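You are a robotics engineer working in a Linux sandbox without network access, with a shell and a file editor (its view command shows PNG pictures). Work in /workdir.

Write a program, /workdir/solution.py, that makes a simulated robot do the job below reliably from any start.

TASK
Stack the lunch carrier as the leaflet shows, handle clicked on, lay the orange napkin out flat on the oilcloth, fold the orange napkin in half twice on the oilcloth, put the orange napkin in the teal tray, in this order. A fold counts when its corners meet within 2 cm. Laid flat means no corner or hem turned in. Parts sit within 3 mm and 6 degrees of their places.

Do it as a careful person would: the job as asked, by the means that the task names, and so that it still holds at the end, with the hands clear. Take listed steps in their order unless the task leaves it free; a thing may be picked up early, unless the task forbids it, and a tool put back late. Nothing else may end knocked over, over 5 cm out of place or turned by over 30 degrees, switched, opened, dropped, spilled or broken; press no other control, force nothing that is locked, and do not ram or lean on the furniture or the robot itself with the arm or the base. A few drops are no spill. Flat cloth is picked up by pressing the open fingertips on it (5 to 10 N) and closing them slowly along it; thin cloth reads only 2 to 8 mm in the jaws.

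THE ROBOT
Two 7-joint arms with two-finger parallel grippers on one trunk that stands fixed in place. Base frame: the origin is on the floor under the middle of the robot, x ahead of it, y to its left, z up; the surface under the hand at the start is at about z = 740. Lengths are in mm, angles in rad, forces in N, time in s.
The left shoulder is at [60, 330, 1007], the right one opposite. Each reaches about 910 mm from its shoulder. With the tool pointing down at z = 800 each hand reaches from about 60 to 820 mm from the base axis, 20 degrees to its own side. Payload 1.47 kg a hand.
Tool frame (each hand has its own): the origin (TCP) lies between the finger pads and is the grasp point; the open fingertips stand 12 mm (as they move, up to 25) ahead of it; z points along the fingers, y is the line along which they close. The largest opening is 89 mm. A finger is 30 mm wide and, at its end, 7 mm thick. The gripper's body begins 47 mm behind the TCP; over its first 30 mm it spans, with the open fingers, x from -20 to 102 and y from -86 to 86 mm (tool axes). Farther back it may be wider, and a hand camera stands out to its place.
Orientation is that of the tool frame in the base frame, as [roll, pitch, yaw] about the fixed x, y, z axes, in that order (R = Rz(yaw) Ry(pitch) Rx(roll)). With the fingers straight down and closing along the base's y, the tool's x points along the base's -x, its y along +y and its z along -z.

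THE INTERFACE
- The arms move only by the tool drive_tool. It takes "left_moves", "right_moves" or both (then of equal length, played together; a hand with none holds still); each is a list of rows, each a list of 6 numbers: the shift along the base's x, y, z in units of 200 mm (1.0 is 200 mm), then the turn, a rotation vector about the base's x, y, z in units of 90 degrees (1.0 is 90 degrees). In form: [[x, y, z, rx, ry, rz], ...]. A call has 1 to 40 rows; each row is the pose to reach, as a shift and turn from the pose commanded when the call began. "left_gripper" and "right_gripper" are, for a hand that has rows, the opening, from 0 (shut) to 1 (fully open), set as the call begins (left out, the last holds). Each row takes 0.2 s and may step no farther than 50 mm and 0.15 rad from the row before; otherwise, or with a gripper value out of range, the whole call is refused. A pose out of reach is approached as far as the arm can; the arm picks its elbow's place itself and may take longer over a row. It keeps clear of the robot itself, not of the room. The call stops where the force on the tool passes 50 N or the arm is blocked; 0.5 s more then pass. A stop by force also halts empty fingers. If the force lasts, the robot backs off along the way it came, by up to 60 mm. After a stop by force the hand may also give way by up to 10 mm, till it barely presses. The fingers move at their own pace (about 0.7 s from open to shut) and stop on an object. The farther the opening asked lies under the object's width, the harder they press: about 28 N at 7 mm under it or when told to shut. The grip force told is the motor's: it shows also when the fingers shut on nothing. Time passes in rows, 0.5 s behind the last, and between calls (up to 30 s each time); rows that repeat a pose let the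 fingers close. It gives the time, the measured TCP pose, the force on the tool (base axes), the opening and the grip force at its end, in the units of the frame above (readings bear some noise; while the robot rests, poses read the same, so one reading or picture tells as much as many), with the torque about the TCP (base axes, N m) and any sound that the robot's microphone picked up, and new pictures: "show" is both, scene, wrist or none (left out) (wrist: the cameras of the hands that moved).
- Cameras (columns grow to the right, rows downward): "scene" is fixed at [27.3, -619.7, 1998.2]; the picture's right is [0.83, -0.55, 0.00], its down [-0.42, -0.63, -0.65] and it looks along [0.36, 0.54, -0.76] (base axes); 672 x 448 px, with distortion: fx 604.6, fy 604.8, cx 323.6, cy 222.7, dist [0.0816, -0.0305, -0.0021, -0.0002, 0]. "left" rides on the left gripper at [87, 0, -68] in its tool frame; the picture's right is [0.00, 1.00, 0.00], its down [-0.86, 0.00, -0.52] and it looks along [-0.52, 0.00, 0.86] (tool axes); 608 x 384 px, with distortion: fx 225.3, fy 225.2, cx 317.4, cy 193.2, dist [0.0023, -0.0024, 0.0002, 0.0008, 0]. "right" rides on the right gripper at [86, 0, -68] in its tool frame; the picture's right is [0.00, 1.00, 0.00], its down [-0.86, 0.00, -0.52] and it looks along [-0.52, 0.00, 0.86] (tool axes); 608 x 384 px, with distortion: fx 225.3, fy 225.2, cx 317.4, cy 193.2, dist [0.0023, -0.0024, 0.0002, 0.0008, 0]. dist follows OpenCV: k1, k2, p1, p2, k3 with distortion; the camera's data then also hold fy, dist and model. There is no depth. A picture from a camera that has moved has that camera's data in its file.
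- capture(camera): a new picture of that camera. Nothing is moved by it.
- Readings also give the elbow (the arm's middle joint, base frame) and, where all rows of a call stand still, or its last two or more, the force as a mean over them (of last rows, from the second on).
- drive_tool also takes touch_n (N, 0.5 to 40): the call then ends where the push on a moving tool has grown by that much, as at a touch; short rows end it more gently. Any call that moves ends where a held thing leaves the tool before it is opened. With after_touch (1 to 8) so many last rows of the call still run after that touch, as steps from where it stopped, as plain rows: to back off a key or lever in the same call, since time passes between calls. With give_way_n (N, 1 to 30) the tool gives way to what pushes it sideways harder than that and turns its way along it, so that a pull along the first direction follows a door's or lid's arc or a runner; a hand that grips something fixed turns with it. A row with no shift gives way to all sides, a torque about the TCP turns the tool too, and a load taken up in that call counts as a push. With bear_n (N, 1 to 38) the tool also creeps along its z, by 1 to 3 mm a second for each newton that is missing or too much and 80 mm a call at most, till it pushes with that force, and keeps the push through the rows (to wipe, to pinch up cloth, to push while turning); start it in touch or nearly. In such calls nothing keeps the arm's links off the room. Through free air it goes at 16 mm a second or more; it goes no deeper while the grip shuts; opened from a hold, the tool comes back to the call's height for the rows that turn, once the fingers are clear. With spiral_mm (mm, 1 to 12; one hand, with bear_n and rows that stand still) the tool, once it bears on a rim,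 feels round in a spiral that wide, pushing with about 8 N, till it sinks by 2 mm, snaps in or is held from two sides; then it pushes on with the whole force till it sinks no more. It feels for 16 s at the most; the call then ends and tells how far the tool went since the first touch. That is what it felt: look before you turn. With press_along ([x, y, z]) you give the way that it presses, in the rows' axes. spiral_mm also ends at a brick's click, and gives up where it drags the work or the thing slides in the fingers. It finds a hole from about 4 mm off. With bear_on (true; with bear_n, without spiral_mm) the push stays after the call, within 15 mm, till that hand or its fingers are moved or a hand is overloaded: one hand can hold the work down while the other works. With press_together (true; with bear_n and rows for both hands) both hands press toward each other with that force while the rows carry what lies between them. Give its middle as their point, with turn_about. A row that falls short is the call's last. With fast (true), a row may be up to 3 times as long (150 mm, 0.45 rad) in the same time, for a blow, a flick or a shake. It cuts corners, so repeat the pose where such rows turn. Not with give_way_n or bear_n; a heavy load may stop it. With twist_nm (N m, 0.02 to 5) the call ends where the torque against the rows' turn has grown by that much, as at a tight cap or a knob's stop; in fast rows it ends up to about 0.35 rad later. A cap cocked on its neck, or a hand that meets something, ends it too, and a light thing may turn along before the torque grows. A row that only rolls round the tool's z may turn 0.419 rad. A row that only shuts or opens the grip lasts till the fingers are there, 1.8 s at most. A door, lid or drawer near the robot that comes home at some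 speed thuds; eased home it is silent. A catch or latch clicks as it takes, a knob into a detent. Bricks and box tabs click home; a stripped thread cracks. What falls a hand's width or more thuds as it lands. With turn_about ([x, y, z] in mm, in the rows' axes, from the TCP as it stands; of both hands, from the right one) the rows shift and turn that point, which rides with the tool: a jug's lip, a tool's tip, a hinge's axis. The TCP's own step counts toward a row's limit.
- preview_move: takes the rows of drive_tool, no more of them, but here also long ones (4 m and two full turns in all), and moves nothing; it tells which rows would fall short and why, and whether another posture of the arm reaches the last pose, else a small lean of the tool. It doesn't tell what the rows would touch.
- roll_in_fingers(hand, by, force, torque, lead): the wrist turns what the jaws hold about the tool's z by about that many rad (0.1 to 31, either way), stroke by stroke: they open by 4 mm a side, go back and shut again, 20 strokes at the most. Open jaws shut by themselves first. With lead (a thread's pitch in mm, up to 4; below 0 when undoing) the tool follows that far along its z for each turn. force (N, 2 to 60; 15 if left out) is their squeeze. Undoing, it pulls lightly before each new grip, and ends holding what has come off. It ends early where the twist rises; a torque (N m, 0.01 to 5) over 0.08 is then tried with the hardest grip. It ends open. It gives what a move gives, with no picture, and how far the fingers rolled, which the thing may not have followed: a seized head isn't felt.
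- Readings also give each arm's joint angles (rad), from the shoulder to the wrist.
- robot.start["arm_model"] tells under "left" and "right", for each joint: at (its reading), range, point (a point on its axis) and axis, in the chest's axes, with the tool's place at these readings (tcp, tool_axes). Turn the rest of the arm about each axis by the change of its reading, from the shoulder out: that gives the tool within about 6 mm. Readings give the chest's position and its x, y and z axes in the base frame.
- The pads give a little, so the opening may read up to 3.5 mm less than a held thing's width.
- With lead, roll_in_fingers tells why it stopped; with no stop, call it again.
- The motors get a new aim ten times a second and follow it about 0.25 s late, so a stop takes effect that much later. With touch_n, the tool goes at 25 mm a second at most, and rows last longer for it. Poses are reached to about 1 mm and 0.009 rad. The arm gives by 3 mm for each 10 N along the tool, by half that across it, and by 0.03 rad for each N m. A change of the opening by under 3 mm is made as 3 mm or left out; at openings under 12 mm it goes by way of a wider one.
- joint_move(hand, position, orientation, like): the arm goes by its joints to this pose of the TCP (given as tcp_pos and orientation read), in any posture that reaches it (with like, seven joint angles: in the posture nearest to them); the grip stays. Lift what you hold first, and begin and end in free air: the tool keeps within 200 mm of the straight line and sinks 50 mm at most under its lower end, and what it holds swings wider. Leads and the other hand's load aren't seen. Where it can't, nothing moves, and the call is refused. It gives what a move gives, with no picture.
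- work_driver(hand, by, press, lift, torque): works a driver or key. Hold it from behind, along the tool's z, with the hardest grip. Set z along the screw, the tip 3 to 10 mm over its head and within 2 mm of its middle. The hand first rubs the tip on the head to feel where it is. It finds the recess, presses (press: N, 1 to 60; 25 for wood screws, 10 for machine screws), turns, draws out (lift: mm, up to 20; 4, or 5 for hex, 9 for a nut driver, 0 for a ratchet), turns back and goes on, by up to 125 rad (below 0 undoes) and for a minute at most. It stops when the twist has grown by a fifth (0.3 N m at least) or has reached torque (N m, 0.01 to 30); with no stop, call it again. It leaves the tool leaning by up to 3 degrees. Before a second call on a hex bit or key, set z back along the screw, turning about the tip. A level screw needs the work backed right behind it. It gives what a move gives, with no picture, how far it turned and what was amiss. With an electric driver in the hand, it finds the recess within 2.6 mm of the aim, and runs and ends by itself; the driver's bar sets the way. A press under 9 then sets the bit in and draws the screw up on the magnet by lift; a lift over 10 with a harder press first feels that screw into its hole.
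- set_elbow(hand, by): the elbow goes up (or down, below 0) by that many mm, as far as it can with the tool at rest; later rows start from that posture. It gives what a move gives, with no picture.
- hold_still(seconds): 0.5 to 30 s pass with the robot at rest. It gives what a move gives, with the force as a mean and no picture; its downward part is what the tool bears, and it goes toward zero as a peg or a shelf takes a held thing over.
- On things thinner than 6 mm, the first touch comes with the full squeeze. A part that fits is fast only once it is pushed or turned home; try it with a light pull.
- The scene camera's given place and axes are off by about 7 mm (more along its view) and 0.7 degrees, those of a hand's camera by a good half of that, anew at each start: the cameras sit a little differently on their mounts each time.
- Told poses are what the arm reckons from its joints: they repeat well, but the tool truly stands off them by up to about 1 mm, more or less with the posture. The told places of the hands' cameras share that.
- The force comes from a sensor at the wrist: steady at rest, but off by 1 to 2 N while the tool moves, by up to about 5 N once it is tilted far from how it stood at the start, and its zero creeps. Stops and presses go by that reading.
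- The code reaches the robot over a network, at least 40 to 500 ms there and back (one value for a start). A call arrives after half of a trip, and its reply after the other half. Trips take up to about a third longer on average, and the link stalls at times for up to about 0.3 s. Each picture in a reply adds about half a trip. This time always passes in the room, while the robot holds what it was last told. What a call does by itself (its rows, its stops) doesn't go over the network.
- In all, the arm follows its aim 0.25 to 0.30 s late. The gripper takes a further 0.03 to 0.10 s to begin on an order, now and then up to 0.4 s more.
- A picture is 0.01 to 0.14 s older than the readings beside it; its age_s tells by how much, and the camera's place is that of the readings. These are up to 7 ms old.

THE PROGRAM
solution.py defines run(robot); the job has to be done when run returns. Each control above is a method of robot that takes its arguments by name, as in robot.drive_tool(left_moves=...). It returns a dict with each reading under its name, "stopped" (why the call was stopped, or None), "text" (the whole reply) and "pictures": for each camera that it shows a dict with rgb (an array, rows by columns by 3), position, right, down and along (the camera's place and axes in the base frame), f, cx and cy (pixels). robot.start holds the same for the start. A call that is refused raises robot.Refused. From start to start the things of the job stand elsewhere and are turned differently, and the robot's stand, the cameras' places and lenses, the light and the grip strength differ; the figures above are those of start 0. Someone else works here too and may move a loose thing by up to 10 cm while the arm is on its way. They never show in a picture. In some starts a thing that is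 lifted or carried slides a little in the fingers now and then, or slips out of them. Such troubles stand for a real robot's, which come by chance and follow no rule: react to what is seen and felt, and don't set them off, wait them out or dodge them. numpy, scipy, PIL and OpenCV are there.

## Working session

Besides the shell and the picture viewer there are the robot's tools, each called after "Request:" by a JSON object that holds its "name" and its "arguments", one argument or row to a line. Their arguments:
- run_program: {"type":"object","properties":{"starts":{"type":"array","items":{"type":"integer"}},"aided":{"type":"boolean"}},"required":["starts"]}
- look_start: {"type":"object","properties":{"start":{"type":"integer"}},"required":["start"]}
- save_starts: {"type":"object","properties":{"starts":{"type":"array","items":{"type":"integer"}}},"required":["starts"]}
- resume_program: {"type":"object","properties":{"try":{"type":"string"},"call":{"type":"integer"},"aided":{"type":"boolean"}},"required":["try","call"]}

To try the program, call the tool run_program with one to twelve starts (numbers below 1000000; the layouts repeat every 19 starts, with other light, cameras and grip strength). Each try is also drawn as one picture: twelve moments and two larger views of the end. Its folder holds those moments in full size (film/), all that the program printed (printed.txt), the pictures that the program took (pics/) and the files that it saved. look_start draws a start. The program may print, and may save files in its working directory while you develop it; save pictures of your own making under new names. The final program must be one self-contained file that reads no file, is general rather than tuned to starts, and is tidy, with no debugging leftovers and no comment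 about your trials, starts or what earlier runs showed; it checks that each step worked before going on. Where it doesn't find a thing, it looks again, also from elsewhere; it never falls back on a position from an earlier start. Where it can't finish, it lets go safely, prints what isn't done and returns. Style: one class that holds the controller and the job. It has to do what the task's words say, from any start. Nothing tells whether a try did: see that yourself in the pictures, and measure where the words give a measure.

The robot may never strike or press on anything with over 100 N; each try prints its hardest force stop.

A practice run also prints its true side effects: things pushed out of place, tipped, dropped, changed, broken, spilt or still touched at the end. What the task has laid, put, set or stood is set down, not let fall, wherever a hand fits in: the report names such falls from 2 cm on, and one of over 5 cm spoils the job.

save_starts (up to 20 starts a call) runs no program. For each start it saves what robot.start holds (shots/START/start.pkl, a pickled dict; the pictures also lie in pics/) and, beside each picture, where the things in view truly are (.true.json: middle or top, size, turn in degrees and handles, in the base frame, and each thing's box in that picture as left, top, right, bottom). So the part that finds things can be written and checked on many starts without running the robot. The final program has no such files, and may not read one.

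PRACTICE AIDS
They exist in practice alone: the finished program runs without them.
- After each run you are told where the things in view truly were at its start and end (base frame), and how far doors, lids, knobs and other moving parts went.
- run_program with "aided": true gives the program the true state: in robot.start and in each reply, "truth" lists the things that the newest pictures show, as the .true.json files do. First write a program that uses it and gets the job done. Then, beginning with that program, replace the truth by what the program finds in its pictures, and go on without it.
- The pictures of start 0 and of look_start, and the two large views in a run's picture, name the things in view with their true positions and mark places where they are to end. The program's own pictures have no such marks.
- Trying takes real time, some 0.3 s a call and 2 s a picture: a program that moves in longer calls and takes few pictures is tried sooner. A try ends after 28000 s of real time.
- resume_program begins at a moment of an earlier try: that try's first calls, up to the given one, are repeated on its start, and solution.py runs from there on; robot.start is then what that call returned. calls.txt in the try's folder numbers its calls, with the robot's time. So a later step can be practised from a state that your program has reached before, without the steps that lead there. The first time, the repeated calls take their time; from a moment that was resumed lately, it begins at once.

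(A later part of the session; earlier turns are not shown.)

```bash
cd /workdir; cat src/60_cloth.py
```

```text
    # ---------------------------------------------------------------- seeing the napkin

    def on_oilcloth(self, points, margin=0.0):
        return (abs(apply(inverse(self.oilcloth), points)[..., :2]) < OILCLOTH_HALF - margin).all(-1)

    def cloth_in(self, view, z=TABLE + 2):
        """The napkin in a picture, as a mask over a level, with its outline; None if it isn't there."""
        spots, colours, seen = self.top_view(view, z)
        red, blue, _ = self.tints(colours)
        seen &= spots[..., 0] > self.edge - 4
        # This mix of tints is the same on the napkin's orange and on its pale stripes, and lower on the table.
        plaid = 0.39 * np.exp(red) + 0.61 * np.exp(blue)
        wood = seen & (red > 0.08) & (red < 0.36) & (blue > -0.62) & (blue < -0.28)
        if not wood.any():
            return None
        plaid -= np.median(plaid[wood])
        orange = ndimage.binary_opening(seen & (plaid > 0.03) & (plaid < 0.2) & (red > np.median(red[wood]) + 0.21))
        if orange.sum() < 200:
            return None
        apart = 2 * ndimage.distance_transform_edt(~orange)
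        bare = seen & (apart > 20) & self.on_oilcloth(spots, 2)
        nearest = tuple(ndimage.distance_transform_edt(~bare, return_distances=False, return_indices=True))
        ground = np.minimum(ndimage.median_filter(plaid, 9)[nearest], 0) * self.on_oilcloth(spots, 2)
        mask = seen & (apart < 24) & (plaid < 0.25) & (orange | (plaid > (ground + np.median(plaid[orange])) / 2))
        mask = ndimage.binary_opening(ndimage.binary_fill_holes(ndimage.binary_closing(mask)), np.ones((5, 5)))
        for blob in self.blobs(mask, 1000):
            if 0.12 < orange[blob].mean() < 0.8:
                blob = ndimage.binary_fill_holes(ndimage.binary_dilation(blob, mask=plaid > ground / 2 + 0.04))
                border = max(cv2.findContours(blob.astype(np.uint8), cv2.RETR_EXTERNAL, cv2.CHAIN_APPROX_NONE)[0], key=len)
                hidden = ndimage.binary_dilation(blob, iterations=3) & ~seen & (spots[..., 0] > self.edge)
                return SimpleNamespace(spots=spots, mask=blob, red=red, whole=not hidden.any(),
                                       share=4 * blob.sum() / NAPKIN ** 2, outline=spots[border[:, 0, 1], border[:, 0, 0]])
        return None

    def cover(self, cloth, points):
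        """How much of each of these points the napkin covers, from 0 to 1."""
        return self.pick(cloth.mask.astype(np.float32), (points - cloth.spots[0, 0])[..., 1::-1] / 2)

    @staticmethod
    def bends(cloth, reach=36):
        """For each point of the outline: the angle that the cloth fills there, and the way into it."""
        offsets = grid(*[np.arange(-reach, reach + 1, 2)] * 2, 0)
        disc = (norm(offsets) <= reach) & (norm(offsets) > reach / 3)
        cells = tuple(np.round((cloth.outline - cloth.spots[0, 0]) / 2).astype(int).T[:2])
        sums = [cv2.filter2D(cloth.mask.astype(np.float32), -1, disc * weight, borderType=cv2.BORDER_CONSTANT)[cells]
                for weight in (360 / disc.sum(), *np.moveaxis(offsets, -1, 0))]
        return sums[0], unit(np.column_stack(sums[1:]))

    @staticmethod
    def squares(cloth):
        """The plaid's orange squares that show about whole, as (middle, heading of a side, area)."""
        def blur(values, sigma):
            return ndimage.gaussian_filter(values * cloth.mask, sigma)

        rise = cloth.red - blur(cloth.red, 9) / np.maximum(blur(1.0, 9), 1e-3)
        along_x, along_y = np.gradient(cloth.red)
        grain = blur((along_x + 1j * along_y) ** 4 / (along_x ** 2 + along_y ** 2 + 1e-4), 4)
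        labels, count = ndimage.label(ndimage.binary_opening(cloth.mask & (rise > 0), np.ones((3, 3))))
        found = []
        for label in range(1, count + 1):
            own = labels == label
            points, angle = cloth.spots[own], np.degrees(np.angle(grain[own].sum())) / 4
            sides = np.sqrt(12) * (points @ turn(UP, angle)).std(0)[:2]
            if 14 < sides.min() and sides.max() < 34 and 4 * len(points) > 330:
                found.append((points.mean(0), angle, 4.0 * len(points)))
        return found

    def facets(self, cloth):
        """Stretches of unbroken plaid, the largest first: each maps (column, row) to a square."""
        left, facets = sorted(self.squares(cloth), key=lambda square: abs(square[2] - SQUARE ** 2)), []
        while left:
            facet, queue = {(0, 0): left.pop(0)}, [(0, 0)]
            for i, k in queue:
                middle, angle, _ = facet[i, k]
                for quarter, key in enumerate(((i + 1, k), (i, k + 1), (i - 1, k), (i, k - 1))):
                    for n, (other, own, area) in enumerate(left):
                        change = wrap(own - angle, 90)
                        along, across = ((other - middle) @ turn(UP, angle + change / 2 + 90 * quarter))[:2]
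                        if key not in facet and abs(change) < 20 and 24 < along < 47 and abs(across) < 9:
                            facet[key] = other, angle + change, area
                            queue.append(key)
                            del left[n]
                            break
            facets.append(facet)
        return sorted(facets, key=len, reverse=True)

    def depths(self, cloth, square, quarter):
        """How far the napkin reaches on from a square's middle toward one side, along three lines."""
        out, side = turn(UP, square[1] + 90 * quarter).T[:2]
        return self.cover(cloth, square[0] + grid(np.arange(0.5, 40), (-8, 0, 8), 0) @ [out, side, UP]).sum(0)

    def margin(self, cloth, square, quarter):
        """How far a straight edge of the napkin runs from a square's middle on one side; nan if none is near."""
        depths = self.depths(cloth, square, quarter)
        return depths.mean() if np.ptp(depths) < 6 and 10 < depths.mean() < 30 else np.nan

    def follow(self, cloth, point, along, inward):
        """The point up to which the napkin's edge runs on straight from a point of it."""
        line = point + np.arange(0, 240, 3)[:, None] * along
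        straight = (self.cover(cloth, line + 8 * inward) > 0.5) & (self.cover(cloth, line - 10 * inward) < 0.5)
        return line[max(int(np.cumprod(straight).sum()), 1) - 1] + 1.5 * along

    def hems(self, cloth):
        """The edges of the napkin that run along its plaid; a fold may look like one.

        Each has points with the cloth to their left, their distances from the first one, the share of it that has
        a hem's margin, and for each end how much it looks like one of the napkin's own corners, from 0 to 1.
        """
        hems = []
        for facet, quarter in product(self.facets(cloth), range(4)):
            rows = {}
            for key, square in facet.items():
                if self.margin(cloth, square, quarter) > 0:
                    rows.setdefault(key[quarter % 2], []).append(square)
            hems += [self.hem_along(cloth, row, quarter) for row in rows.values() if len(row) > 1]
        for hem, end in product(hems, (0, -1)):
            if not any(abs(hem.along @ other.along) < 0.4 and norm(hem.points[end] - other.points[-1 - end]) < 36
                       for other in hems):
                hem.corners[end] = 0.0
        return hems

    def hem_along(self, cloth, row, quarter):
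        """The edge that runs past a row of squares, on one side of them."""
        along = np.cross(UP, unit(sum(toward(square[1] + 90 * quarter) for square in row)))
        row = sorted(row, key=lambda square: square[0] @ along)
        margins = vec(*(self.margin(cloth, square, quarter) for square in row))
        points = np.array([square[0] + margin * toward(square[1] + 90 * quarter) for square, margin in zip(row, margins)])
        true = max(abs(margins - HEM_MARGINS[:, None]) < 3.5, key=sum)
        ends, corners = [], []
        for end, near, sense in ((0, points[:3][::-1], 1), (-1, points[-3:], -1)):
            way = unit(near[-1] - near[0])
            ends.append(self.follow(cloth, near[-1], way, sense * np.cross(way, UP)))
            sound = true[end] and (abs(self.margin(cloth, row[end], quarter - sense) - HEM_MARGINS) < 3.5).any()
            corners.append(1.0 if sound else 0.3)
        points = np.vstack([ends[0], points, ends[1]])
        marks = np.r_[0, np.cumsum(norm(np.diff(points, axis=0)))]
        return SimpleNamespace(points=points, marks=marks, along=along, corners=corners,
                               true=min(true.sum() * PLAID_PITCH / marks[-1], 1))

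    def sheet(self, cloth):
        """The napkin as a whole sheet, if all of its plaid shows; else None.

        It has the squares' middles, the margins of its last and first row and column, and its flaw: by how much
        its worst hem, corner or pair of squares falls short, or by how much the whole of it is drawn askew.
        """
        facet = next(iter(self.facets(cloth)), {})
        if len(facet) != SQUARES ** 2 or (np.ptp(list(facet), axis=0) != SQUARES - 1).any():
            return None
        keys = np.array(sorted(facet)).reshape(SQUARES, SQUARES, 2)
        middles = np.array([[facet[tuple(key)][0] for key in row] for row in keys])
        seen = np.array([[self.depths(cloth, facet[tuple(key)], quarter).min() for key in side]
                         for quarter, side in enumerate((keys[-1], keys[:, -1], keys[0], keys[:, 0]))])
        margins = HEM_MARGINS[(np.median(seen, 1) > np.roll(np.median(seen, 1), 2)).astype(int)]
        threads = [unit(np.diff(middles, axis=axis).sum((0, 1))) for axis in (0, 1)]
        flaws = [(margins[:, None] - seen).max(), NAPKIN * abs(threads[0] @ threads[1])]
        flaws += [PLAID_PITCH - norm(np.diff(middles, axis=axis)).min() - 2 for axis in (0, 1)]
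        for quarter in range(4):
            block = np.rot90(middles, -quarter)[-2:, -2:]
            outs = unit(block[1, 1] - block[(0, 1), (1, 0)])
            corner = block[1, 1] + margins[[quarter, (quarter + 1) % 4]] @ outs
            flaws.append(38 - self.cover(cloth, corner - np.outer(np.arange(-9.5, 40), unit(outs.sum(0)))).sum())
        return SimpleNamespace(middles=middles, margins=margins, flaw=max(flaws))

    def is_flat(self, cloth):
        sheet = self.sheet(cloth)
        return bool(sheet) and sheet.flaw < 6.5

    @staticmethod
    def corners(cloth):
        """The corners of the four-sided figure that fits the napkin's outline, in their order round it."""
        points = cloth.outline[:, :2]
        corners = cv2.boxPoints(cv2.minAreaRect(points.astype(np.float32)))
        for _ in range(3):
            lines = []
            for a, b in zip(corners, np.roll(corners, -1, 0)):
                along, across = ((points - a) @ turn(UP, heading(b - a))[:2, :2]).T
                own = np.vstack([a, b, points[(abs(along / norm(b - a) - 0.5) < 0.42) & (abs(across) < 30)]])
                vx, vy, x, y = cv2.fitLine(own.astype(np.float32), cv2.DIST_HUBER, 0, 0.01, 0.01).ravel()
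                lines.append((-vy, vx, vy * x - vx * y))
            crossings = np.cross(np.roll(lines, 1, 0), lines)
            corners = crossings[:, :2] / crossings[:, 2:]
        return np.column_stack([corners, np.full(4, TABLE)])

    def side(self, cloth, outward):
        """The middle of the folded napkin's side that faces about outward, as a pose with its x into the cloth."""
        squares = self.squares(cloth)
        if len(squares) < 8:
            raise RuntimeError("the folded napkin's plaid doesn't show")
        for _ in range(2):
            outer = sorted(squares, key=lambda square: -square[0] @ outward)[:8]
            outward = turn(UP, np.median([wrap(square[1] - heading(outward), 90) for square in outer])) @ outward
        frame = at_height(np.mean([square[0] for square in outer], 0), TABLE), turn(UP, heading(-outward))
        along, across, _ = apply(inverse(frame), cloth.outline).T
        flanks = [np.median(across[(abs(along) < 30) & (sense * across > 50)]) for sense in (1, -1)]
        return chain(frame, (vec(np.median(along[(abs(across) < 35) & (along < 0)]), np.mean(flanks), 0), np.eye(3)))

    def is_folded(self, cloth, folds):
        """Whether the napkin has the size, the straight sides and the unbroken plaid that one or two even folds give it."""
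        if abs(cloth.share * 2 ** folds - 1) > 0.15:
            return False
        corners = self.corners(cloth)
        excess = np.sort(norm(corners - np.roll(corners, 1, 0))) - NAPKIN / vec(2, 2, folds, folds)
        dent = max(cv2.pointPolygonTest(corners[:, :2].astype(np.float32), (x, y), True) for x, y, _ in cloth.outline)
        squares = max(map(len, self.facets(cloth)), default=0)
        return (-9 < excess.min() and excess[:2 * folds].max() < 11 and excess.max() < 17 and dent < 10
                and squares >= SQUARES ** 2 / 2 ** folds - 1)
```

```bash
cd /workdir; cat src/70_handling.py
```

```text
    # ---------------------------------------------------------------- planning how to lay cloth

    def obstacles(self):
        """The posts of the carrier, and of the tray's rim."""
        sides = [box_corners(np.linspace(-1, 1, 16), (-1, 1), [0]) @ turn(UP, angle) for angle in (0, 90)]
        rim = apply(self.tray, (TRAY_HALF - 3) * np.vstack(sides))
        return np.vstack([self.posts(), [(x, y, 4, TABLE + TRAY_HEIGHT) for x, y, _ in rim]])

    def links(self, hand, pose, rise=0.0):
        """Points along the middle of an arm, from the gripper's body to near the elbow.

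        Rise is how far the forearm goes from the lowest (0) to the highest (1) that it can be.
        """
        wrist = self.wrist(hand, pose)
        back = SHOULDER[hand] - wrist
        bend = np.arccos(min((FOREARM ** 2 + back @ back - (ARM_LENGTH - FOREARM) ** 2) / (2 * FOREARM * norm(back)), 1))
        forearm = turn(np.cross(back, UP), rise * np.degrees(bend)) @ unit(back)
        bulge = WRIST_BULGE * np.sign(SHOULDER[hand][1]) * unit(np.cross(back, pose[1][:, 2]))
        return np.vstack([pose[0] - np.outer((150, 200, TOOL_LENGTH), pose[1][:, 2]),
                          wrist + np.outer(range(0, 300, 40), forearm), wrist + bulge + np.outer((0, 45, 90, 130), forearm)])

    def misses_posts(self, hand, pose, gap, posts, margin):
        near = posts[(norm(posts[:, :2] - pose[0][:2]) < 260) & (posts[:, 3] > pose[0][2] - 60)]
        return (self.room(self.links(hand, pose), posts) > 46 + margin
                and (not len(near) or self.clearance(pose, gap, near) > margin))

    def is_clear(self, hand, pose, gap, posts):
        """Whether an arm can take a pose, and then stays off the posts, and its camera off the table."""
        return (self.spare_reach(hand, pose) > 8 and self.spare_twist(hand, pose) > 14 and self.wrist(hand, pose)[0] > 190
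                and apply(pose, (103, 0, -47))[2] > TABLE + 22 and self.misses_posts(hand, pose, gap, posts, 9))

    def is_safe(self, plan, posts):
        """Whether the arms can follow a whole plan, and stay off the posts all the way."""
        approach = self.raised(plan.pinch, HOVERS)
        retreat = self.raised(plan.landing[-1], HOVERS[::-1])
        carry, opening = plan.lift + plan.lay + plan.landing, plan.grips[LEFT].opening
        legs = [(approach, opening), (carry, 0), (plan.lift[-1:] + plan.shortcut[:1], 0),
                (retreat, 4 + (opening if plan.back else SLACK_GAP))]
        return (all(self.misses_posts(hand, pose, gap, posts, 5) for steps, gap in legs for a, b in zip(steps, steps[1:])
                    for hand in a for pose in poses_between(a[hand], b[hand]))
                and self.can_follow(self.by_hand(approach + carry)))

    @staticmethod
    def by_hand(steps):
        return {hand: [step[hand] for step in steps] for hand in steps[0]}

    def are_apart(self, left, right, gap):
        """Whether the two arms stay off each other at these poses."""
        if norm(self.links(LEFT, left, 1)[:, None] - self.links(RIGHT, right)).min() < 130:
            return False
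        boxes, points = self.hand_model(gap)
        own = np.vstack([apply(chain(inverse(a), b), points) for a, b in ((left, right), (right, left))])[:, None]
        return norm(own - np.clip(own, boxes.min(-1), boxes.max(-1))).min() > 20

    @staticmethod
    def tilt(pose):
        """The way that a tool's top leans, as long as the sine of the lean."""
        return at_height(-pose[1][:, 2], 0)

    def stance(self, hand, aim, posts, wish=0, other=None):
        """The pose for an aim whose tilt is nearest to a wished one; None if there is none.

        An aim has a point for the fingertips, the camera's yaw, the place along the fingertips' edge that holds the
        cloth (None: their lowest), and a slide if the fingers are to open or close on the table there.
        """
        rubbing = aim.slide is not None
        sides = aim.yaw + np.arange(0, 360, 180 if rubbing else 30)
        tilts = [0 * X] + [np.sin(np.radians(lean)) * toward(side) for lean in range(5, 46, 5) for side in sides]
        gap, upright = (aim.opening + 6) * rubbing, aim.roll @ facing(aim.yaw)
        for tilt in sorted(tilts, key=lambda tilt: norm(tilt - wish)):
            rotation = turn(np.cross(UP, tilt), np.degrees(np.arcsin(norm(tilt)))) @ upright
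            edge = self.low_edge(rotation) if aim.edge is None else aim.edge
            pose = (aim.point - at_height(edge * rotation[:, 0], -FINGER_HALF_WIDTH * abs(rotation[2, 0]))
                    - self.tip_length(0) * rotation[:, 2], rotation)
            if (self.is_clear(hand, pose, gap, posts) and (not other or self.are_apart(pose, other, gap))
                    and (not rubbing or self.is_clear(hand, shifted(pose, aim.slide), gap, posts))):
                return pose
        return None

    @staticmethod
    def low_edge(rotation):
        """Where along its x the fingertips of a tool touch the table first."""
        return -FINGER_HALF_WIDTH * np.clip(4 * rotation[2, 0], -1, 1)

    def stances(self, aims, posts, wishes):
        """A stance for each hand that has an aim, tilted as nearly as may be as wished; None if there are none."""
        def misfit(poses):
            return max(norm(self.tilt(pose) - wishes[hand]) for hand, pose in poses.items())

        alone = {hand: self.stance(hand, aim, posts, wishes[hand]) for hand, aim in aims.items()}
        if len(aims) == 1 or not all(alone.values()):
            return alone if all(alone.values()) else None
        options, away = [], unit(aims[RIGHT].point - aims[LEFT].point) - Y
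        for share in (0, 0.1, 0.25, 0.5):
            right = self.stance(RIGHT, aims[RIGHT], posts, self.tilt(alone[RIGHT]) + share * unit(away))
            left = self.stance(LEFT, aims[LEFT], posts, wishes[LEFT], right)
            options += [{LEFT: left, RIGHT: right}] if left else []
            if left and misfit({LEFT: left}) < misfit({RIGHT: right}) + 0.1:
                break
        return min(options, key=misfit, default=None)

    def over_edge(self, end, drop):
        """A way to lay the napkin: let it down before the table and draw it over the edge, which keeps it taut."""
        top, brink = TABLE + drop + HEADROOM, vec(self.edge - 60, end[1], TABLE + 30)
        path = [at_height(brink + 120 * X, top), *np.linspace(at_height(brink, top), brink, 3),
                *np.linspace(brink, end + (-20, 0, 30), 8)[1:]]
        return SimpleNamespace(paths=[path], end=end, brush=30 * X, middle=end - drop / 2 * X, pace=dict(step=30))

    @staticmethod
    def in_a_sweep(end, along, drop):
        """A way to lay the napkin: sweep it down on the table, with the hands going along a direction."""
        top = drop + HEADROOM
        paths = [[end - (20 + (1 - gone) * (drop * (1 + spare / 3) - 20)) * along
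                  + (top - (gone + spare * (down - gone)) * (top - 30)) * UP for gone, down in LAY_PATH]
                 for spare in (1, 0.6, 0.2)]
        return SimpleNamespace(paths=paths, end=end, brush=30 * along, middle=end - min(drop / 2, 140) * along,
                               pace=dict(step=145, fast=True))

    def plan_lay(self, grips, way, span=0.0, swing=0.0, ironing=True):
        """Poses to pinch the napkin, hang it up and lay it down in a certain way; None if there are none.

        The fingertips go so far apart (span). A single hand turns by swing; two hands turn till they stand side by side.
        Ironing is to open the fingers on the cloth at the end, which strokes the pinches out.
        """
        posts, first = self.obstacles(), np.mean([grip.held for grip in grips.values()], 0)
        if RIGHT in grips:
            swing = wrap(90 - heading(grips[LEFT].held - first))
        offsets = {LEFT: span / 2 * Y, RIGHT: -span / 2 * Y}
        back = {hand: ironing * turn(UP, swing) @ (grip.point - grip.held) for hand, grip in grips.items()}

        def aims(middle, share=1, slides=None):
            return {hand: SimpleNamespace(
                point=middle + turn(UP, (share - 1) * swing) @ offsets[hand], yaw=yaws[hand] + share * swing,
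                edge=self.low_edge(pinch[hand][1]), roll=np.eye(3), slide=slides and slides[hand],
                opening=grips[hand].opening if ironing or RIGHT not in grips else SLACK_GAP) for hand in grips}

        def between(start, stop, route):
            """Stances for steps of (middle, share of the swing), which tilt over from one stance to another."""
            found = []
            for step, share in zip(route, np.linspace(0, 1, len(route))):
                found.append(self.stances(aims(*step), posts, {
                    hand: (1 - share) * self.tilt(start[hand]) + share * self.tilt(stop[hand]) for hand in grips}))
                if not found[-1]:
                    return None
            return found

        for yaws, pinch in self.pinch_options(grips, posts):
            rest = None
            for path in way.paths:
                rise = [(first + (path[0] - first) * (share, share, min(0.5 + 2 * share, 1)), share)
                        for share in np.linspace(0, 1, 3 + int(abs(swing) / 30))]
                fall = [(point, 1) for point in path]
                twists = [[(aim.yaw - heading(aim.point - SHOULDER[hand])) % 360 for hand, aim in aims(*step).items()]
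                          for step in rise + fall]
                if abs(np.diff(twists, axis=0)).max() > 180:
                    continue
                rest = rest or self.stances(aims(way.end + 5 * UP, slides=back), posts,
                                            {hand: self.tilt(pinch[hand]) / 2 for hand in grips})
                if not rest:
                    break
                hang = self.stances(aims(path[0]), posts, {hand: self.tilt(rest[hand]) / 2 for hand in grips})
                lay = hang and between(hang, rest, fall)
                lift = lay and between(pinch, hang, rise)
                if lift:
                    plan = SimpleNamespace(
                        grips=grips, way=way, pinch=pinch, lift=lift, lay=lay[1:], back=ironing and back, stretch=0,
                        shortcut=[step for step, point in zip(lay, path) if point[0] > self.edge + 50][1:],
                        landing=[{hand: shifted(pose, 4 * UP - way.brush) for hand, pose in rest.items()}, rest])
                    if self.is_safe(plan, posts):
                        return plan
        return None

    def is_free(self, poses, gap):
        """Whether the left hand can go on through some poses, and stays off the carrier and the tray."""
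        posts = self.obstacles()
        return (all(self.misses_posts(LEFT, pose, gap, posts, 2) for a, b in zip(poses, poses[1:]) for pose in poses_between(a, b))
                and self.can_follow({LEFT: poses}))

    @staticmethod
    def leaning(ahead, lean, slant):
        """Tool that points down and ahead with one finger under the other, and to the left in the plane of its pads."""
        return turn(UP, ahead) @ turn(Y, -lean) @ turn(X, slant) @ facing(90)

    def at_finger(self, tip, rotation, gap):
        """The tool pose that puts the tip of the lower finger at a point."""
        return tip - rotation @ (0, -np.sign(rotation[2, 1]) * gap / 2, self.tip_length(gap)), rotation

    def plan_clamp(self, y, ahead):
        """How the left hand brings its lower finger up under a side of the napkin that juts out over the table's edge.

        The plan has the poses, the place of the fingertip, and how deep the jaws then hold the cloth.
        """
        for lean, slant in product((55, 48), (0, 8, 15, 20, 25)):
            rotation = self.leaning(ahead, lean, slant)
            back = FINGER_HALF_WIDTH * rotation[0, 0] + 3
            tip = vec(self.edge - back, y - back * np.tan(np.radians(ahead)), TABLE + 3 - FINGER_HALF_WIDTH * rotation[2, 0])
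            poses = [self.at_finger(tip + (far, 0, rise), rotation, CLAMP_GAP)
                     for far, rise in ((-10, 100), (-27, 22), (-27, -22), (0, -27), (0, 0))]
            if self.is_free(poses, CLAMP_GAP):
                return SimpleNamespace(poses=poses, tip=tip, ahead=ahead, lean=lean, slant=slant, depth=OVERHANG - back)
        raise RuntimeError("the left hand can't get under the napkin")

    def plan_turnover(self, clamp, far_end):
        """Poses that lead the clamped end of the napkin over in an arc, and down on its far end."""
        stop, swing = apply(far_end, (clamp.depth, 0, 14)), heading(-far_end[1][:, 0]) - clamp.ahead
        for tilt in (45, 38, 30, 22):
            arc = [self.at_finger(clamp.tip + share * (stop - clamp.tip) + 85 * np.sin(np.pi * share) * UP,
                                  self.leaning(clamp.ahead + share * swing, clamp.lean - share * (clamp.lean + tilt), clamp.slant), 0)
                   for share in np.linspace(0, 1, 13)[1:]]
            if self.is_free(arc, 0) and self.is_free(self.letting_go(stop, arc[-1][1]), PINCH_GAP):
                return stop, arc
        raise RuntimeError("the left hand can't turn the napkin over")

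    def letting_go(self, tip, rotation):
        """Poses that draw the open hand's lower finger out from under the cloth that it held."""
        back = unit(at_height(-np.sign(rotation[2, 1]) * rotation[:, 1], 0))
        return [self.at_finger(tip + far * back + rise * UP, rotation, PINCH_GAP) for far, rise in ((0, 0), (26, 4), (36, 60))]

    def plan_tray_lay(self, clamp):
        """Poses that draw the hanging napkin's lower end over the tray's far rim and lay it down, and the fingertip's place."""
        sides = sorted(ring(1, 4) @ self.tray[1].T, key=lambda side: -side @ X)
        for along, lean, far in product(sides[:3], (40, 30, 20), (165, 135)):
            stop = self.tray[0] + turn(UP, heading(along)) @ (clamp.depth + 3 - NAPKIN / 4, -OFF_MIDDLE, TRAY_FLOOR + 14)
            poses = [self.at_finger(stop + ahead * along + rise * UP, self.leaning(heading(along), lean, clamp.slant), 0)
                     for ahead, rise in ((far, 185), (far, 133), (0, 0))]
            if self.is_free(poses, 0) and self.is_free(self.letting_go(stop, poses[-1][1]), PINCH_GAP):
                return stop, poses
        raise RuntimeError("the left hand can't get at the tray")

    def pinch_options(self, grips, posts):
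        """The ways to turn the cameras for some pinches, as (yaws, stances); those that lean least come first."""
        options = []
        for sides in product((90, -90), repeat=len(grips)):
            yaws = {hand: grips[hand].angle + side for hand, side in zip(grips, sides)}
            pinch = self.stances({hand: SimpleNamespace(point=grip.point, yaw=yaws[hand], edge=None, slide=grip.held - grip.point,
                                                        opening=grip.opening, roll=turn(toward(grip.angle - 90), grip.lean))
                                  for hand, grip in grips.items()}, posts, dict.fromkeys(grips, 0))
            options += [(yaws, pinch)] if pinch else []
        return sorted(options, key=lambda option: sum(norm(self.tilt(pose)) for pose in option[1].values()))

    # ---------------------------------------------------------------- handling cloth

    def follow_steps(self, steps, **options):
        """Lead the hands through a list of stances, also past a slip; returns whether they got to the last."""
        for _ in range(3):
            stopped = self.move_both(self.by_hand(steps), **options)
            if "left the tool" not in (stopped or ""):
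                break
            steps = steps[np.argmin([self.error(LEFT, step[LEFT]) for step in steps]):]
        return not stopped and all(self.error(hand, pose) < 25 for hand, pose in steps[-1].items())

    def raised(self, poses, rises):
        return [{hand: self.within_reach(hand, shifted(pose, rise * UP)) for hand, pose in poses.items()} for rise in rises]

    def touch_down(self, poses, opening):
        """Bring the open fingertips down on the cloth, side by side."""
        if not self.follow_steps(self.raised(poses, HOVERS), gaps=dict.fromkeys(poses, opening), step=40, rest=1):
            raise RuntimeError("the hands can't get down to the napkin")
        for hand, pose in poses.items():
            self.move(hand, shifted(pose, -8 * UP), touch_n=3, step=10)

    def rub(self, slides, start, stop, force):
        """Press the fingertips on the table and take them slowly from one opening to another, while the hands slide."""
        def press(gap, share=0.0, rise=0.0, rows=2):
            moves = {hand + "_moves": [[*((share * slide + rise * UP) / 200), 0, 0, 0]] * rows for hand, slide in slides.items()}
            return self.drive(**moves, **{hand + "_gripper": gap / FULL_GAP for hand in slides},
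                              bear_n=force, press_along=[0, 0, -1])

        for rows in (2, 5, 5, 5):
            if press(start, rows=rows):
                raise RuntimeError("the fingertips can't press on the napkin")
            if min(self.force(hand)[2] for hand in slides) > 0.6 * force:
                break
        steps = max(round(max(abs(stop - start), *map(norm, slides.values())) / 13), 1)
        gaps = np.linspace(start, stop, steps + 1)
        for gap, rise in zip(gaps[1:], np.diff(self.tip_length(np.maximum(gaps, PINCH_GAP)))):
            press(gap, 1 / steps, rise)

    def release(self, hands, opening):
        """Open the fingers on the cloth and lift them off."""
        poses = {hand: self.pose(hand) for hand in hands}
        self.follow_steps([poses], gaps=dict.fromkeys(hands, opening + 4), rest=1)
        self.follow_steps(self.raised(poses, np.linspace(0, max(SAFE_HEIGHT - poses[LEFT][0][2], 0), 6)[1:]))

    def draw_taut(self, plan):
        """Move the left hand aside till the hanging napkin pulls, and keep it so far out for the rest of a plan."""
        start = self.pose(LEFT)
        self.shift(LEFT, plan.stretch * Y, touch_n=3, step=15)
        gain = (self.pose(LEFT)[0] - start[0]) * Y - 10 * Y
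        self.move(LEFT, shifted(start, gain))
        for step in plan.lay + plan.landing:
            step[LEFT] = shifted(step[LEFT], gain)

    def carry(self, plan):
        """Hang the pinched napkin up and bring it down again; with a hold lost, it doesn't leave the table."""
        def holding():
            return all(self.gap(hand) > 0.9 for hand in plan.grips)

        hung = self.follow_steps(plan.lift, step=35, rest=6)
        if hung and holding() and plan.stretch:
            self.draw_taut(plan)
        laid = hung and holding() and self.follow_steps(plan.lay, rest=1, **plan.way.pace)
        if not laid:
            self.follow_steps(plan.shortcut, step=25)
        if not (self.follow_steps(plan.landing, step=12, rest=1) and laid and holding()):
            raise RuntimeError("the napkin couldn't be laid down as planned")

    def lay(self, plans):
        """Pinch the napkin, hang it up, lay it down and let go, by the first of some plans that can be done."""
        plan = next(filter(None, plans), None)
        if not plan:
            raise RuntimeError("the hands can't get at the napkin")
        slides = {hand: grip.held - grip.point - grip.opening / 2 * np.sin(np.radians(grip.lean)) * UP
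                  for hand, grip in plan.grips.items()}
        opening, misses = plan.grips[LEFT].opening, self.misses
        self.misses = misses + [grip.point for grip in plan.grips.values()]
        try:
            self.touch_down(plan.pinch, opening)
            self.rub(slides, opening, 0, 6)
            missed = [grip.point for hand, grip in plan.grips.items() if not grip.least < self.gap(hand) < 30]
            self.misses = missed and misses + missed
            if missed:
                self.rub({hand: -slide for hand, slide in slides.items()}, 0, opening + 2, 3)
                raise RuntimeError("the fingers didn't get a good hold of the napkin")
            self.napkin, self.last_held = plan.way.middle, plan.way.end
            self.carry(plan)
            if plan.back:
                self.rub(plan.back, 0, opening + 2, 3)
            elif RIGHT in plan.grips:
                opening = SLACK_GAP
        finally:
            self.release(plan.grips, opening)
```

```bash
cd /workdir; cat src/80_napkin.py src/90_run.py
```

```text
    # ---------------------------------------------------------------- finding the napkin and the tray

    def look_down(self, target, height=1075):
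        """A picture from the left hand, straight above a place."""
        self.clear_for(LEFT)
        return self.look_at(LEFT, at_height(target, TABLE) - (height - 670) / 3 * X, height, facing(180, 17), gap=0)

    def find_edge(self):
        """Find how far ahead the table begins: at the first sharp change of colour before the oilcloth."""
        border = self.oilcloth[0] - OILCLOTH_HALF[0] * X
        xs = border[0] - np.arange(10, 160)
        colours, seen = self.colours(self.look_down(border + 20 * Y), grid(xs, border[1] + np.arange(-150, 190, 4), TABLE))
        tints = np.stack(self.tints(colours), -1) * (1, 1, 0.5)
        steps = np.median(norm(ndimage.gaussian_filter1d(tints, 2, axis=0, order=1)) * ndimage.binary_erosion(
            seen, np.ones((13, 1)), border_value=1), 1)
        peaks = (steps == ndimage.maximum_filter(steps, 7)) & (steps > max(0.25 * steps.max(), 0.016))
        if not peaks.any():
            raise RuntimeError("the table's edge wasn't found")
        self.edge = xs[peaks][0]

    def teal_patches(self, view):
        spots, colours, seen = self.top_view(view, TABLE + TRAY_HEIGHT)
        red, blue, _ = self.tints(colours)
        return [spots[blob] for blob in self.blobs(seen & (red < -0.45) & (abs(blue) < 0.25), 1500)]

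    def spot_tray(self, view):
        """Take the tray's place from a picture; returns whether all of its rim shows."""
        for patch in self.teal_patches(view):
            middle, size, angle = cv2.minAreaRect(patch[:, :2].astype(np.float32))
            if abs(np.subtract(size, 2 * TRAY_HALF)).max() < 14:
                self.tray = vec(*middle, TABLE), turn(UP, wrap(angle, 90))
                return True
        return False

    def find_tray(self):
        places = [self.oilcloth[0] + (x, y, 0) for x, y in ((150, 300), (0, 400), (150, 100), (-50, 200))]
        if not any(self.spot_tray(self.look_down(place)) for place in ([self.tray[0]] if self.tray else []) + places):
            raise RuntimeError("the tray wasn't found")

    def in_tray(self, points, margin=0.0):
        return (abs(apply(inverse(self.tray), points)[..., :2]) < TRAY_HALF - margin).all(-1)

    def see_napkin(self):
        """Look at the whole napkin from above, and note it if the carrier or the tray shows elsewhere."""
        places = [self.oilcloth[0] + (x, y, 0) for x, y in ((-80, 300), (-20, 20), (-100, 450), (150, 300), (-100, -200))]
        for target in ([] if self.napkin is None else [self.napkin]) + places:
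            for height in (1100, 1110, 1150):
                view = self.look_down(target, height)
                self.unwind(LEFT, self.pose(LEFT))
                self.notice(CARRIER, view)
                cloth = self.cloth_in(view)
                if not cloth:
                    break
                target = self.napkin = (cloth.outline.min(0) + cloth.outline.max(0)) / 2
                if cloth.whole or height == 1150:
                    if any(self.in_tray(patch, -8).mean() < 0.95 for patch in self.teal_patches(view)[:1]):
                        self.attempt(self.find_tray)
                    return cloth
        raise RuntimeError("the napkin wasn't found")

    # ---------------------------------------------------------------- spreading the napkin

    @staticmethod
    def grip(point, closing, opening=PINCH_GAP, sliding=True, lean=0.0, least=1.3):
        """A pinch at a point.

        A hand that slides along its closing direction keeps the finger on that side in place.
        With a lean, the other finger is the lower one. The shut jaws have to read a least gap.
        """
        point = at_height(point, TABLE)
        return SimpleNamespace(point=point, angle=heading(closing), opening=opening, lean=lean, least=least,
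                               held=point + sliding * opening / 2 * unit(closing))

    def is_sound(self, cloth, grip):
        """Whether both fingers would come down on cloth, and not where a pinch has just failed."""
        return (grip.point[0] > self.edge + 28 and all(norm(grip.point - miss) > 12 for miss in self.misses)
                and self.cover(cloth, grip.point + np.outer((-23, 0, 23), toward(grip.angle))).min() > 0.5)

    def hem_grip(self, hem, mark, slant):
        """A pinch so far along a hem that closes across it (slant 0), or along it (90) or against it (-90)."""
        before, point, after = np.transpose([np.interp(mark + vec(-30, 0, 30), hem.marks, row) for row in hem.points.T])
        along = unit(after - before)
        inward = np.cross(UP, along)
        grip = self.grip(point + (13 if slant else 29) * inward, turn(UP, -slant) @ inward)
        grip.mark, grip.depth = mark + (grip.held - grip.point) @ along, (grip.held - point) @ inward
        return grip

    def tip_grips(self, cloth):
        """Pinches at the points where the napkin's outline stands out, the sharpest first."""
        angles, inward = self.bends(cloth)
        tips = np.nonzero((angles == ndimage.minimum_filter(angles, 15, mode="wrap")) & (angles < 175))[0]
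        options = [[self.grip(cloth.outline[k] + depth * inward[k], inward[k]) for depth in (38, 54)]
                   for k in tips[np.argsort(angles[tips])]]
        return [grip for grips in options for grip in [grip for grip in grips if self.is_sound(cloth, grip)][:1]]

    def hem_holds(self, cloth):
        """Pairs of pinches on a hem, the most promising first.

        Sense is 1 if the napkin keeps its side up when it is laid away from the robot, and -1 if toward it.
        Outboard is how much of the hem is taken to lie beyond the right hand.
        """
        holds = []
        for hem in self.hems(cloth):
            length, sense = hem.marks[-1], 1 if abs(wrap(heading(hem.along) - 52)) < 83 else -1
            merit = 60 * hem.true + 30 * sense + min(40 + 15 * self.touches, 160) * (self.chance.random() - 0.5)
            if self.last_held is not None and norm(hem.points.mean(0) - self.last_held) < 70:
                merit -= 60
            for a, b, slant_a, slant_b in product(*2 * [(30, 45, 70, 105, 140)], *2 * [(0, 90)]):
                if length - a - b < 95 + (slant_a + slant_b) / 3:
                    continue
                grips = self.hem_grip(hem, a, slant_a), self.hem_grip(hem, length - b, -slant_b)
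                corners = hem.corners * (vec(a, b) < 50)
                gain = ((length - a - b) * (0.5 + hem.true / 2) + 50 * corners.sum() - (slant_a + slant_b) / 2
                        + 70 * (corners.min() == 1 and length > NAPKIN - 15))
                if merit + gain > 80 and all(self.is_sound(cloth, grip) for grip in grips):
                    holds.append(SimpleNamespace(merit=merit + gain, grips=dict(zip((RIGHT, LEFT), grips[::sense])),
                                                 sense=sense, outboard=np.where(corners, (a, b), 45)[::sense][0]))
                    holds[-1].kind = f"hem{sense:+d} {length:.0f}/{hem.true:.1f} c{sum(corners):.1f} {a},{b} {slant_a},{slant_b}"  # DEV
        return sorted(holds, key=lambda hold: -hold.merit)

    def beside_carrier(self, x, room, limits):
        """A place so far ahead of the oilcloth's middle and so far left of the carrier, within limits either way."""
        posts, middle = self.posts(), self.oilcloth[0]
        return middle + (x, np.clip((posts[:, 1] + posts[:, 2]).max() + room - middle[1], *limits), 0)

    def plan_hem_lay(self, hold):
        """Plan a lay by a hem that leaves the napkin as near to the oilcloth's middle as the arms allow."""
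        right, left = hold.grips[RIGHT], hold.grips[LEFT]
        span, depth = abs(left.mark - right.mark) - 2, (left.depth + right.depth) / 2
        offset = hold.sense * (NAPKIN / 2 - depth), hold.outboard + (span - NAPKIN) / 2, 0
        for x in (-20, -45, -62, -78, -110) if hold.sense > 0 else (-20, -45):
            end, drop = self.beside_carrier(x, 205, (-15, 28)) + offset, NAPKIN - depth + 20
            way = self.over_edge(end, drop) if hold.sense > 0 else self.in_a_sweep(end, -X, drop)
            plan = self.plan_lay(hold.grips, way, span)
            if plan:
                self.kind = self.kind[:5] + f'{x}' + self.kind[5:]  # DEV
                return plan
        return None

    def plan_tip_lay(self, grips):
        """Plan a lay by any two pinches, which are drawn apart while the napkin hangs."""
        span, posts = norm(grips[0].held - grips[1].held), self.obstacles()
        end = at_height((self.edge + 215, self.beside_carrier(0, 85, (-150, -90))[1] + span / 2), TABLE)
        for right, left in sorted((grips, grips[::-1]), key=lambda pair: norm(pair[0].point - SHOULDER[RIGHT])):
            plan = (abs(wrap(heading(left.point - right.point) - 70)) < 100
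                    and self.plan_lay({RIGHT: right, LEFT: left}, self.over_edge(end, 280), span))
            if plan:
                plan.stretch = max(330 - span, 0)
                stretched = [shifted(plan.landing[-1][LEFT], (30, share * plan.stretch, 0)) for share in (0.5, 1)]
                if all(self.is_clear(LEFT, pose, PINCH_GAP, posts) for pose in stretched):
                    return plan
        return None

    def spreading_plans(self, cloth):
        """Ways to open the napkin further, the most promising first; None stands for one that can't be done."""
        posts, tips = self.obstacles(), self.tip_grips(cloth)

        @lru_cache(None)
        def right_can_at(x, y, angle):
            return bool(self.pinch_options({RIGHT: self.grip((x, y), toward(angle))}, posts))

        def right_can(grip):
            return right_can_at(*grip.point[:2], grip.angle)

        def spacing(grips):
            return norm(grips[0].held - grips[1].held)

        if self.stalls < 3:
            for hold in islice((hold for hold in self.hem_holds(cloth) if right_can(hold.grips[RIGHT])), 20):
                self.kind = hold.kind  # DEV
                yield self.plan_hem_lay(hold)
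            for grips in sorted(combinations(tips, 2), key=lambda grips: 60 * self.chance.random() - spacing(grips)):
                if 130 < spacing(grips) < 320 and any(map(right_can, grips)):
                    self.kind = f"pair {spacing(grips):.0f}"  # DEV
                    yield self.plan_tip_lay(grips)
        self.stalls, self.widest = 0, 0
        depths = ndimage.distance_transform_edt(cloth.mask)
        deepest = cloth.spots[np.unravel_index(depths.argmax(), depths.shape)]
        central = [self.grip(deepest, toward(angle + 90 * self.chance.random())) for angle in (0, 90)]
        end = at_height((self.edge + 130, self.beside_carrier(0, 85, (-130, -90))[1]), TABLE)
        for grip in tips[:max(3 - len(self.misses), 0)] + central + tips:
            self.kind = "single"  # DEV
            yield self.plan_lay({LEFT: grip}, self.in_a_sweep(end, toward(-100 + 15 * self.chance.random()), 390))

    def slide(self, points, closing, by, swing=0.0, pivot=None):
        """Press the open fingertips on the napkin, at the first of some points that will do, and draw it along.

        The cloth swings about a pivot, or about the fingers, while that point is shifted.
        """
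        self.kind = "slide"  # DEV
        posts = self.obstacles()
        for grip in (self.grip(point, closing, SLIDE_GAP, sliding=False) for point in points):
            centre = grip.point if pivot is None else pivot
            for yaw, lean in product((grip.angle + 90, grip.angle - 90), (0, 15, -15, 30, -30)):
                rotation = facing(yaw, lean)
                own = (grip.point - centre - self.tip_length(SLIDE_GAP) * rotation[:, 2]
                       + FINGER_HALF_WIDTH * abs(rotation[2, 0]) * UP, rotation)
                way = [chain((centre + share * by, turn(UP, share * swing)), own) for share in np.linspace(0, 1, 14)]
                if not all(self.is_clear(LEFT, pose, SLIDE_GAP + 6, posts) for pose in way):
                    continue
                try:
                    self.touch_down({LEFT: way[0]}, SLIDE_GAP)
                    self.rub({LEFT: 0 * X}, SLIDE_GAP, SLIDE_GAP, 4)
                    level = self.pose(LEFT)[0][2]
                    self.go(LEFT, *[(at_height(position, level), rotation) for position, rotation in way[1:]],
                            step=14, rest=1, bear_n=4, press_along=[0, 0, -1])
                finally:
                    self.release([LEFT], SLIDE_GAP)
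                self.napkin = centre + by + turn(UP, swing) @ (self.napkin - centre)
                return
        raise RuntimeError("the left hand can't get at the napkin")

    def spread(self, cloth):
        """Slide a napkin that only lies in the wrong place; else hang it up and lay it down once."""
        by = self.beside_carrier(-12, 205, (0, 12)) - at_height(self.napkin, TABLE)
        astray = self.is_flat(cloth) or cloth.share > 0.78 and cloth.outline[:, 0].min() < self.edge
        self.slides = self.slides + 1 if astray and self.slides < 2 and norm(by) > 8 else 0
        if self.slides:
            self.slide([self.napkin + ahead * unit(by) for ahead in (90, 45)], np.cross(UP, by), by)
        else:
            self.stalls = 0 if cloth.share > min(self.widest + 0.04, 0.75) else self.stalls + 1
            self.touches = self.touches + 1 if cloth.share > 0.75 else 0
            self.widest = max(self.widest, cloth.share)
            self.lay(self.spreading_plans(cloth))

    # ---------------------------------------------------------------- folding the napkin

    def fold_plans(self, right, left, insets, ends):
        """Plans to hang the napkin up by the line between two points of its edges, and to lay it down double."""
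        along = unit(left - right)
        for inset, x in product(insets, ends):
            grips = {hand: self.grip(point, np.cross(UP, along), sliding=False)
                     for hand, point in ((RIGHT, right + inset * along), (LEFT, left - inset * along))}
            way = self.over_edge(self.beside_carrier(x, 215, (0, 25)), NAPKIN / 2)
            yield self.plan_lay(grips, way, norm(left - right) - 2 * inset - 1, ironing=False)

    def pat(self, cloth, count):
        """Stroke so many of the nearest corners down from the inside, as the cloth keeps creases; then look again."""
        posts, before = self.obstacles(), self.progress(cloth)
        for corner in sorted(self.corners(cloth), key=lambda corner: corner[0])[:count]:
            out = unit(at_height(corner - self.napkin, 0))
            for _, poses in self.pinch_options({LEFT: self.grip(corner - 14 * out, out, 0)}, posts)[:1]:
                inside = self.raised({LEFT: shifted(poses[LEFT], -36 * out)}, (*HOVERS, 5))
                if self.follow_steps(inside + self.raised(poses, [5]), gaps={LEFT: 0}, step=40):
                    self.move(LEFT, shifted(poses[LEFT], -8 * UP), touch_n=3, step=10)
                self.rise(LEFT, SAFE_HEIGHT)
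        cloth = self.see_napkin()
        if self.progress(cloth) != before:
            raise RuntimeError("the napkin doesn't lie as it seemed to")
        return cloth

    def fold_first(self, cloth):
        """Fold the flat napkin along the middle line that runs from side to side."""
        sheet, lines = self.sheet(self.pat(cloth, 4)), []
        for axis in (0, 1):
            share = 0.5 + (sheet.margins[axis] - sheet.margins[axis + 2]) / 2 / PLAID_PITCH
            line = (1 - share) * sheet.middles.take(3, axis) + share * sheet.middles.take(4, axis)
            lines.append([line[0] + sheet.margins[3 - axis] * unit(line[0] - line[2]),
                          line[-1] + sheet.margins[1 - axis] * unit(line[-1] - line[-3])])
        right, left = sorted(max(lines, key=lambda ends: abs(ends[0] - ends[1])[1]), key=lambda end: end[1])
        self.lay(self.fold_plans(right, left, (22, 40, 60), (30, 0)))

    def line_up_strip(self, cloth, y):
        """Swing the halved napkin's ends round in turn, till it points at a place of the table's edge.

        Each end is drawn round the other, which keeps the cloth from buckling. Returns the near end.
        """
        goal = vec(self.edge, y, TABLE) + (40 + PRESS_DEPTH) * toward(STRIP_HEADING)
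        for _ in range(6):
            lengthwise = np.linalg.svd(cloth.outline - cloth.outline.mean(0), full_matrices=False)[2][0]
            ends = [self.side(cloth, sense * np.sign(lengthwise @ (X + Y)) * lengthwise) for sense in (-1, 1)]
            near, far = (apply(end, PRESS_DEPTH * X) for end in ends)
            if norm(near - goal) > 35:
                swing = wrap(heading(far - goal) - heading(far - near))
                self.slide([near], ends[0][1][:, 1], (norm(far - goal) - norm(far - near)) * unit(goal - far), swing, far)
            elif abs(heading(far - near) - STRIP_HEADING) > 6:
                self.slide([far], ends[1][1][:, 1], 4 * X, STRIP_HEADING - heading(far - near), near)
            else:
                return ends[0]
            cloth = self.see_napkin()
        raise RuntimeError("the halved napkin can't be turned toward the table's edge")

    def jut_out(self, side, y, ahead, aside=0.0):
        """Draw a side of the folded napkin out over the table's edge, so that the napkin lies toward a heading.

        Returns the napkin and a plan to clamp it so far to the right of that side's middle.
        """
        point, goal = apply(side, PRESS_DEPTH * X), vec(self.edge, y + aside, TABLE) + (PRESS_DEPTH - OVERHANG) * toward(ahead)
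        self.slide([point], side[1][:, 1], goal - point, ahead - heading(side[1][:, 0]))
        cloth = self.see_napkin()
        middle = self.side(cloth, -X)[0]
        self.travel(LEFT, (vec(self.edge + 110, y, SAFE_HEIGHT), facing(105)), gap=CLAMP_GAP)
        return cloth, self.plan_clamp(middle[1] - aside + (self.edge - middle[0]) * np.tan(np.radians(ahead)), ahead)

    def clamp(self, plan, least):
        """Take the jutting side of the napkin by its faces; with all layers in them, the jaws read a least gap.

        The lower finger stays where it is as the jaws shut.
        """
        self.go(LEFT, plan.poses[0])
        for _ in range(2):
            if not self.move(LEFT, *plan.poses[1:], step=12, rest=1) and self.error(LEFT, plan.poses[-1]) < 5:
                for gap in (44, 26, 12, 0):
                    self.move(LEFT, self.at_finger(plan.tip, plan.poses[-1][1], gap), gap=gap, rest=1)
                if least < self.gap(LEFT) < 14:
                    return
            self.move(LEFT, plan.poses[-1], gap=CLAMP_GAP, rest=2)
        self.go(LEFT, *plan.poses[1::-1], step=20)
        raise RuntimeError("the fingers didn't get hold of all the napkin's layers")

    def unclamp(self, tip, rotation):
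        """Open the jaws over the lower finger, and draw that out from under the cloth."""
        for gap in (14, 27, PINCH_GAP):
            self.go(LEFT, self.at_finger(tip, rotation, gap), gap=gap, rest=1)
        self.go(LEFT, *self.letting_go(tip, rotation)[1:], step=10)

    def fold_second(self, cloth):
        """Take both layers of the halved napkin by one end, and lay that over on the other end."""
        y = max(self.beside_carrier(0, 88, (-125, 0))[1], CLAMP_Y)
        cloth, clamp = self.jut_out(self.line_up_strip(self.pat(cloth, 2), y), y, STRIP_HEADING)
        far_end = self.side(cloth, X)
        stop, arc = self.plan_turnover(clamp, far_end)
        self.clamp(clamp, 1.7)
        self.napkin = apply(far_end, NAPKIN / 4 * X)
        try:
            self.go(LEFT, *arc, step=18, rest=1)
            self.unclamp(stop, arc[-1][1])
        finally:
            self.release([LEFT], PINCH_GAP)

    def lay_in_tray(self, clamp):
        """Carry the hanging napkin to the tray, look where that stands now, and lay the napkin in it."""
        start = self.pose(LEFT)
        beside = vec(start[0][0] + 40, self.tray[0][1] - 150, SAFE_HEIGHT), start[1]
        try:
            self.go(LEFT, beside, (at_height(self.tray[0] - (130, 30, 0), SAFE_HEIGHT), start[1]), step=35, rest=2)
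            if not self.spot_tray(self.look(LEFT)):
                self.find_tray()
            stop, poses = self.plan_tray_lay(clamp)
        except RuntimeError:
            self.napkin = at_height(beside[0], TABLE)
            self.move(LEFT, beside, *[(self.napkin + (x, 0, z), start[1]) for x, z in ((90, 160), (-30, 45))], step=25)
            self.release([LEFT], PINCH_GAP)
            raise
        self.napkin = self.tray[0]
        try:
            self.go(LEFT, *poses[:2], step=30, rest=3)
            self.go(LEFT, poses[2], step=15, rest=1)
            self.unclamp(stop, poses[2][1])
        finally:
            self.release([LEFT], PINCH_GAP)

    def put_in_tray(self, cloth):
        """Take the folded napkin by the side where all its layers end, so that they can't shift, and carry it off."""
        side = self.side(cloth, X)
        middle, swing = apply(side, NAPKIN / 4 * X), -heading(side[1][:, 0]) % 360
        self.slide([middle], side[1][:, 0], vec(self.edge + 115, CLAMP_Y + OFF_MIDDLE + 10, TABLE) - middle, swing)
        _, clamp = self.jut_out(self.side(self.see_napkin(), -X), CLAMP_Y, 0, OFF_MIDDLE)
        self.clamp(clamp, 2.95)
        self.go(LEFT, shifted(self.pose(LEFT), (40, 0, 90)),
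                (at_height(clamp.tip + 80 * X, TABLE + 225), self.leaning(0, 20, clamp.slant)), step=30)
        self.lay_in_tray(clamp)

    def progress(self, cloth):
        """How many of the napkin's steps would leave it as it looks."""
        if self.on_oilcloth(cloth.outline, -3).all():
            return 1 if self.is_flat(cloth) else 2 if self.is_folded(cloth, 1) else 3 if self.is_folded(cloth, 2) else 0
        return 4 if self.in_tray(cloth.outline, 2).all() and self.is_folded(cloth, 2) else 0

    def do_napkin(self):
        """Take the napkin through its steps, each checked by a look; after one that went wrong, spread it anew."""
        steps = [(self.spread, "laid flat"), (self.fold_first, "folded"), (self.fold_second, "folded twice"),
                 (self.put_in_tray, "in the tray")]
        self.achieve("the table's edge wasn't found", self.find_edge, lambda: self.edge, 2)
        self.achieve("the tray wasn't found", self.find_tray, lambda: self.tray, 2)
        done = repeats = 0
        for _ in range(MOST_LAYS):
            cloth = self.attempt(self.see_napkin) or self.see_napkin()
            seen = self.progress(cloth)
            repeats = repeats + 1 if seen == done else 0
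            done = seen if seen in (1, done, done + 1) and repeats < 3 else 0
            if done == len(steps):
                return
            self.attempt(lambda: steps[done][0](cloth))
        raise RuntimeError(f"the napkin isn't {steps[done][1]}")

    # ---------------------------------------------------------------- the job

    def attempt(self, step):
        """Run a step and return its result; after trouble, say so and return None."""
        try:
            return step()
        except self.troubles as trouble:
            print("Trouble:", trouble)
            return None

    def achieve(self, lack, step, done, tries=5):
        """Repeat a step till a check shows that it worked; lack says what isn't done otherwise."""
        for _ in range(tries):
            self.attempt(step)
            self.free_hands()
            if self.attempt(done):
                return
        raise RuntimeError(lack)

    def free_hands(self):
        for hand in 2 * list(OTHER):
            if self.held[hand]:
                self.attempt(lambda: self.put_back(hand))

    def run(self):
        todo = ["stacking the carrier", "laying out, folding and putting away the napkin"]
        try:
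            self.achieve("the oilcloth wasn't found", self.calibrate, lambda: self.oilcloth, 3)
            for part in (self.stack_carrier, self.do_napkin):
                part()
                todo.pop(0)
            print("Done: the carrier is stacked, and the napkin lies folded in the tray.")
        except self.troubles as lack:
            print(f"Not done: {' and '.join(todo)}, as {lack}.")
        self.free_hands()
        for hand in OTHER:
            self.attempt(lambda: self.park(hand))


def run(robot):
    LunchJob(robot).run()
```

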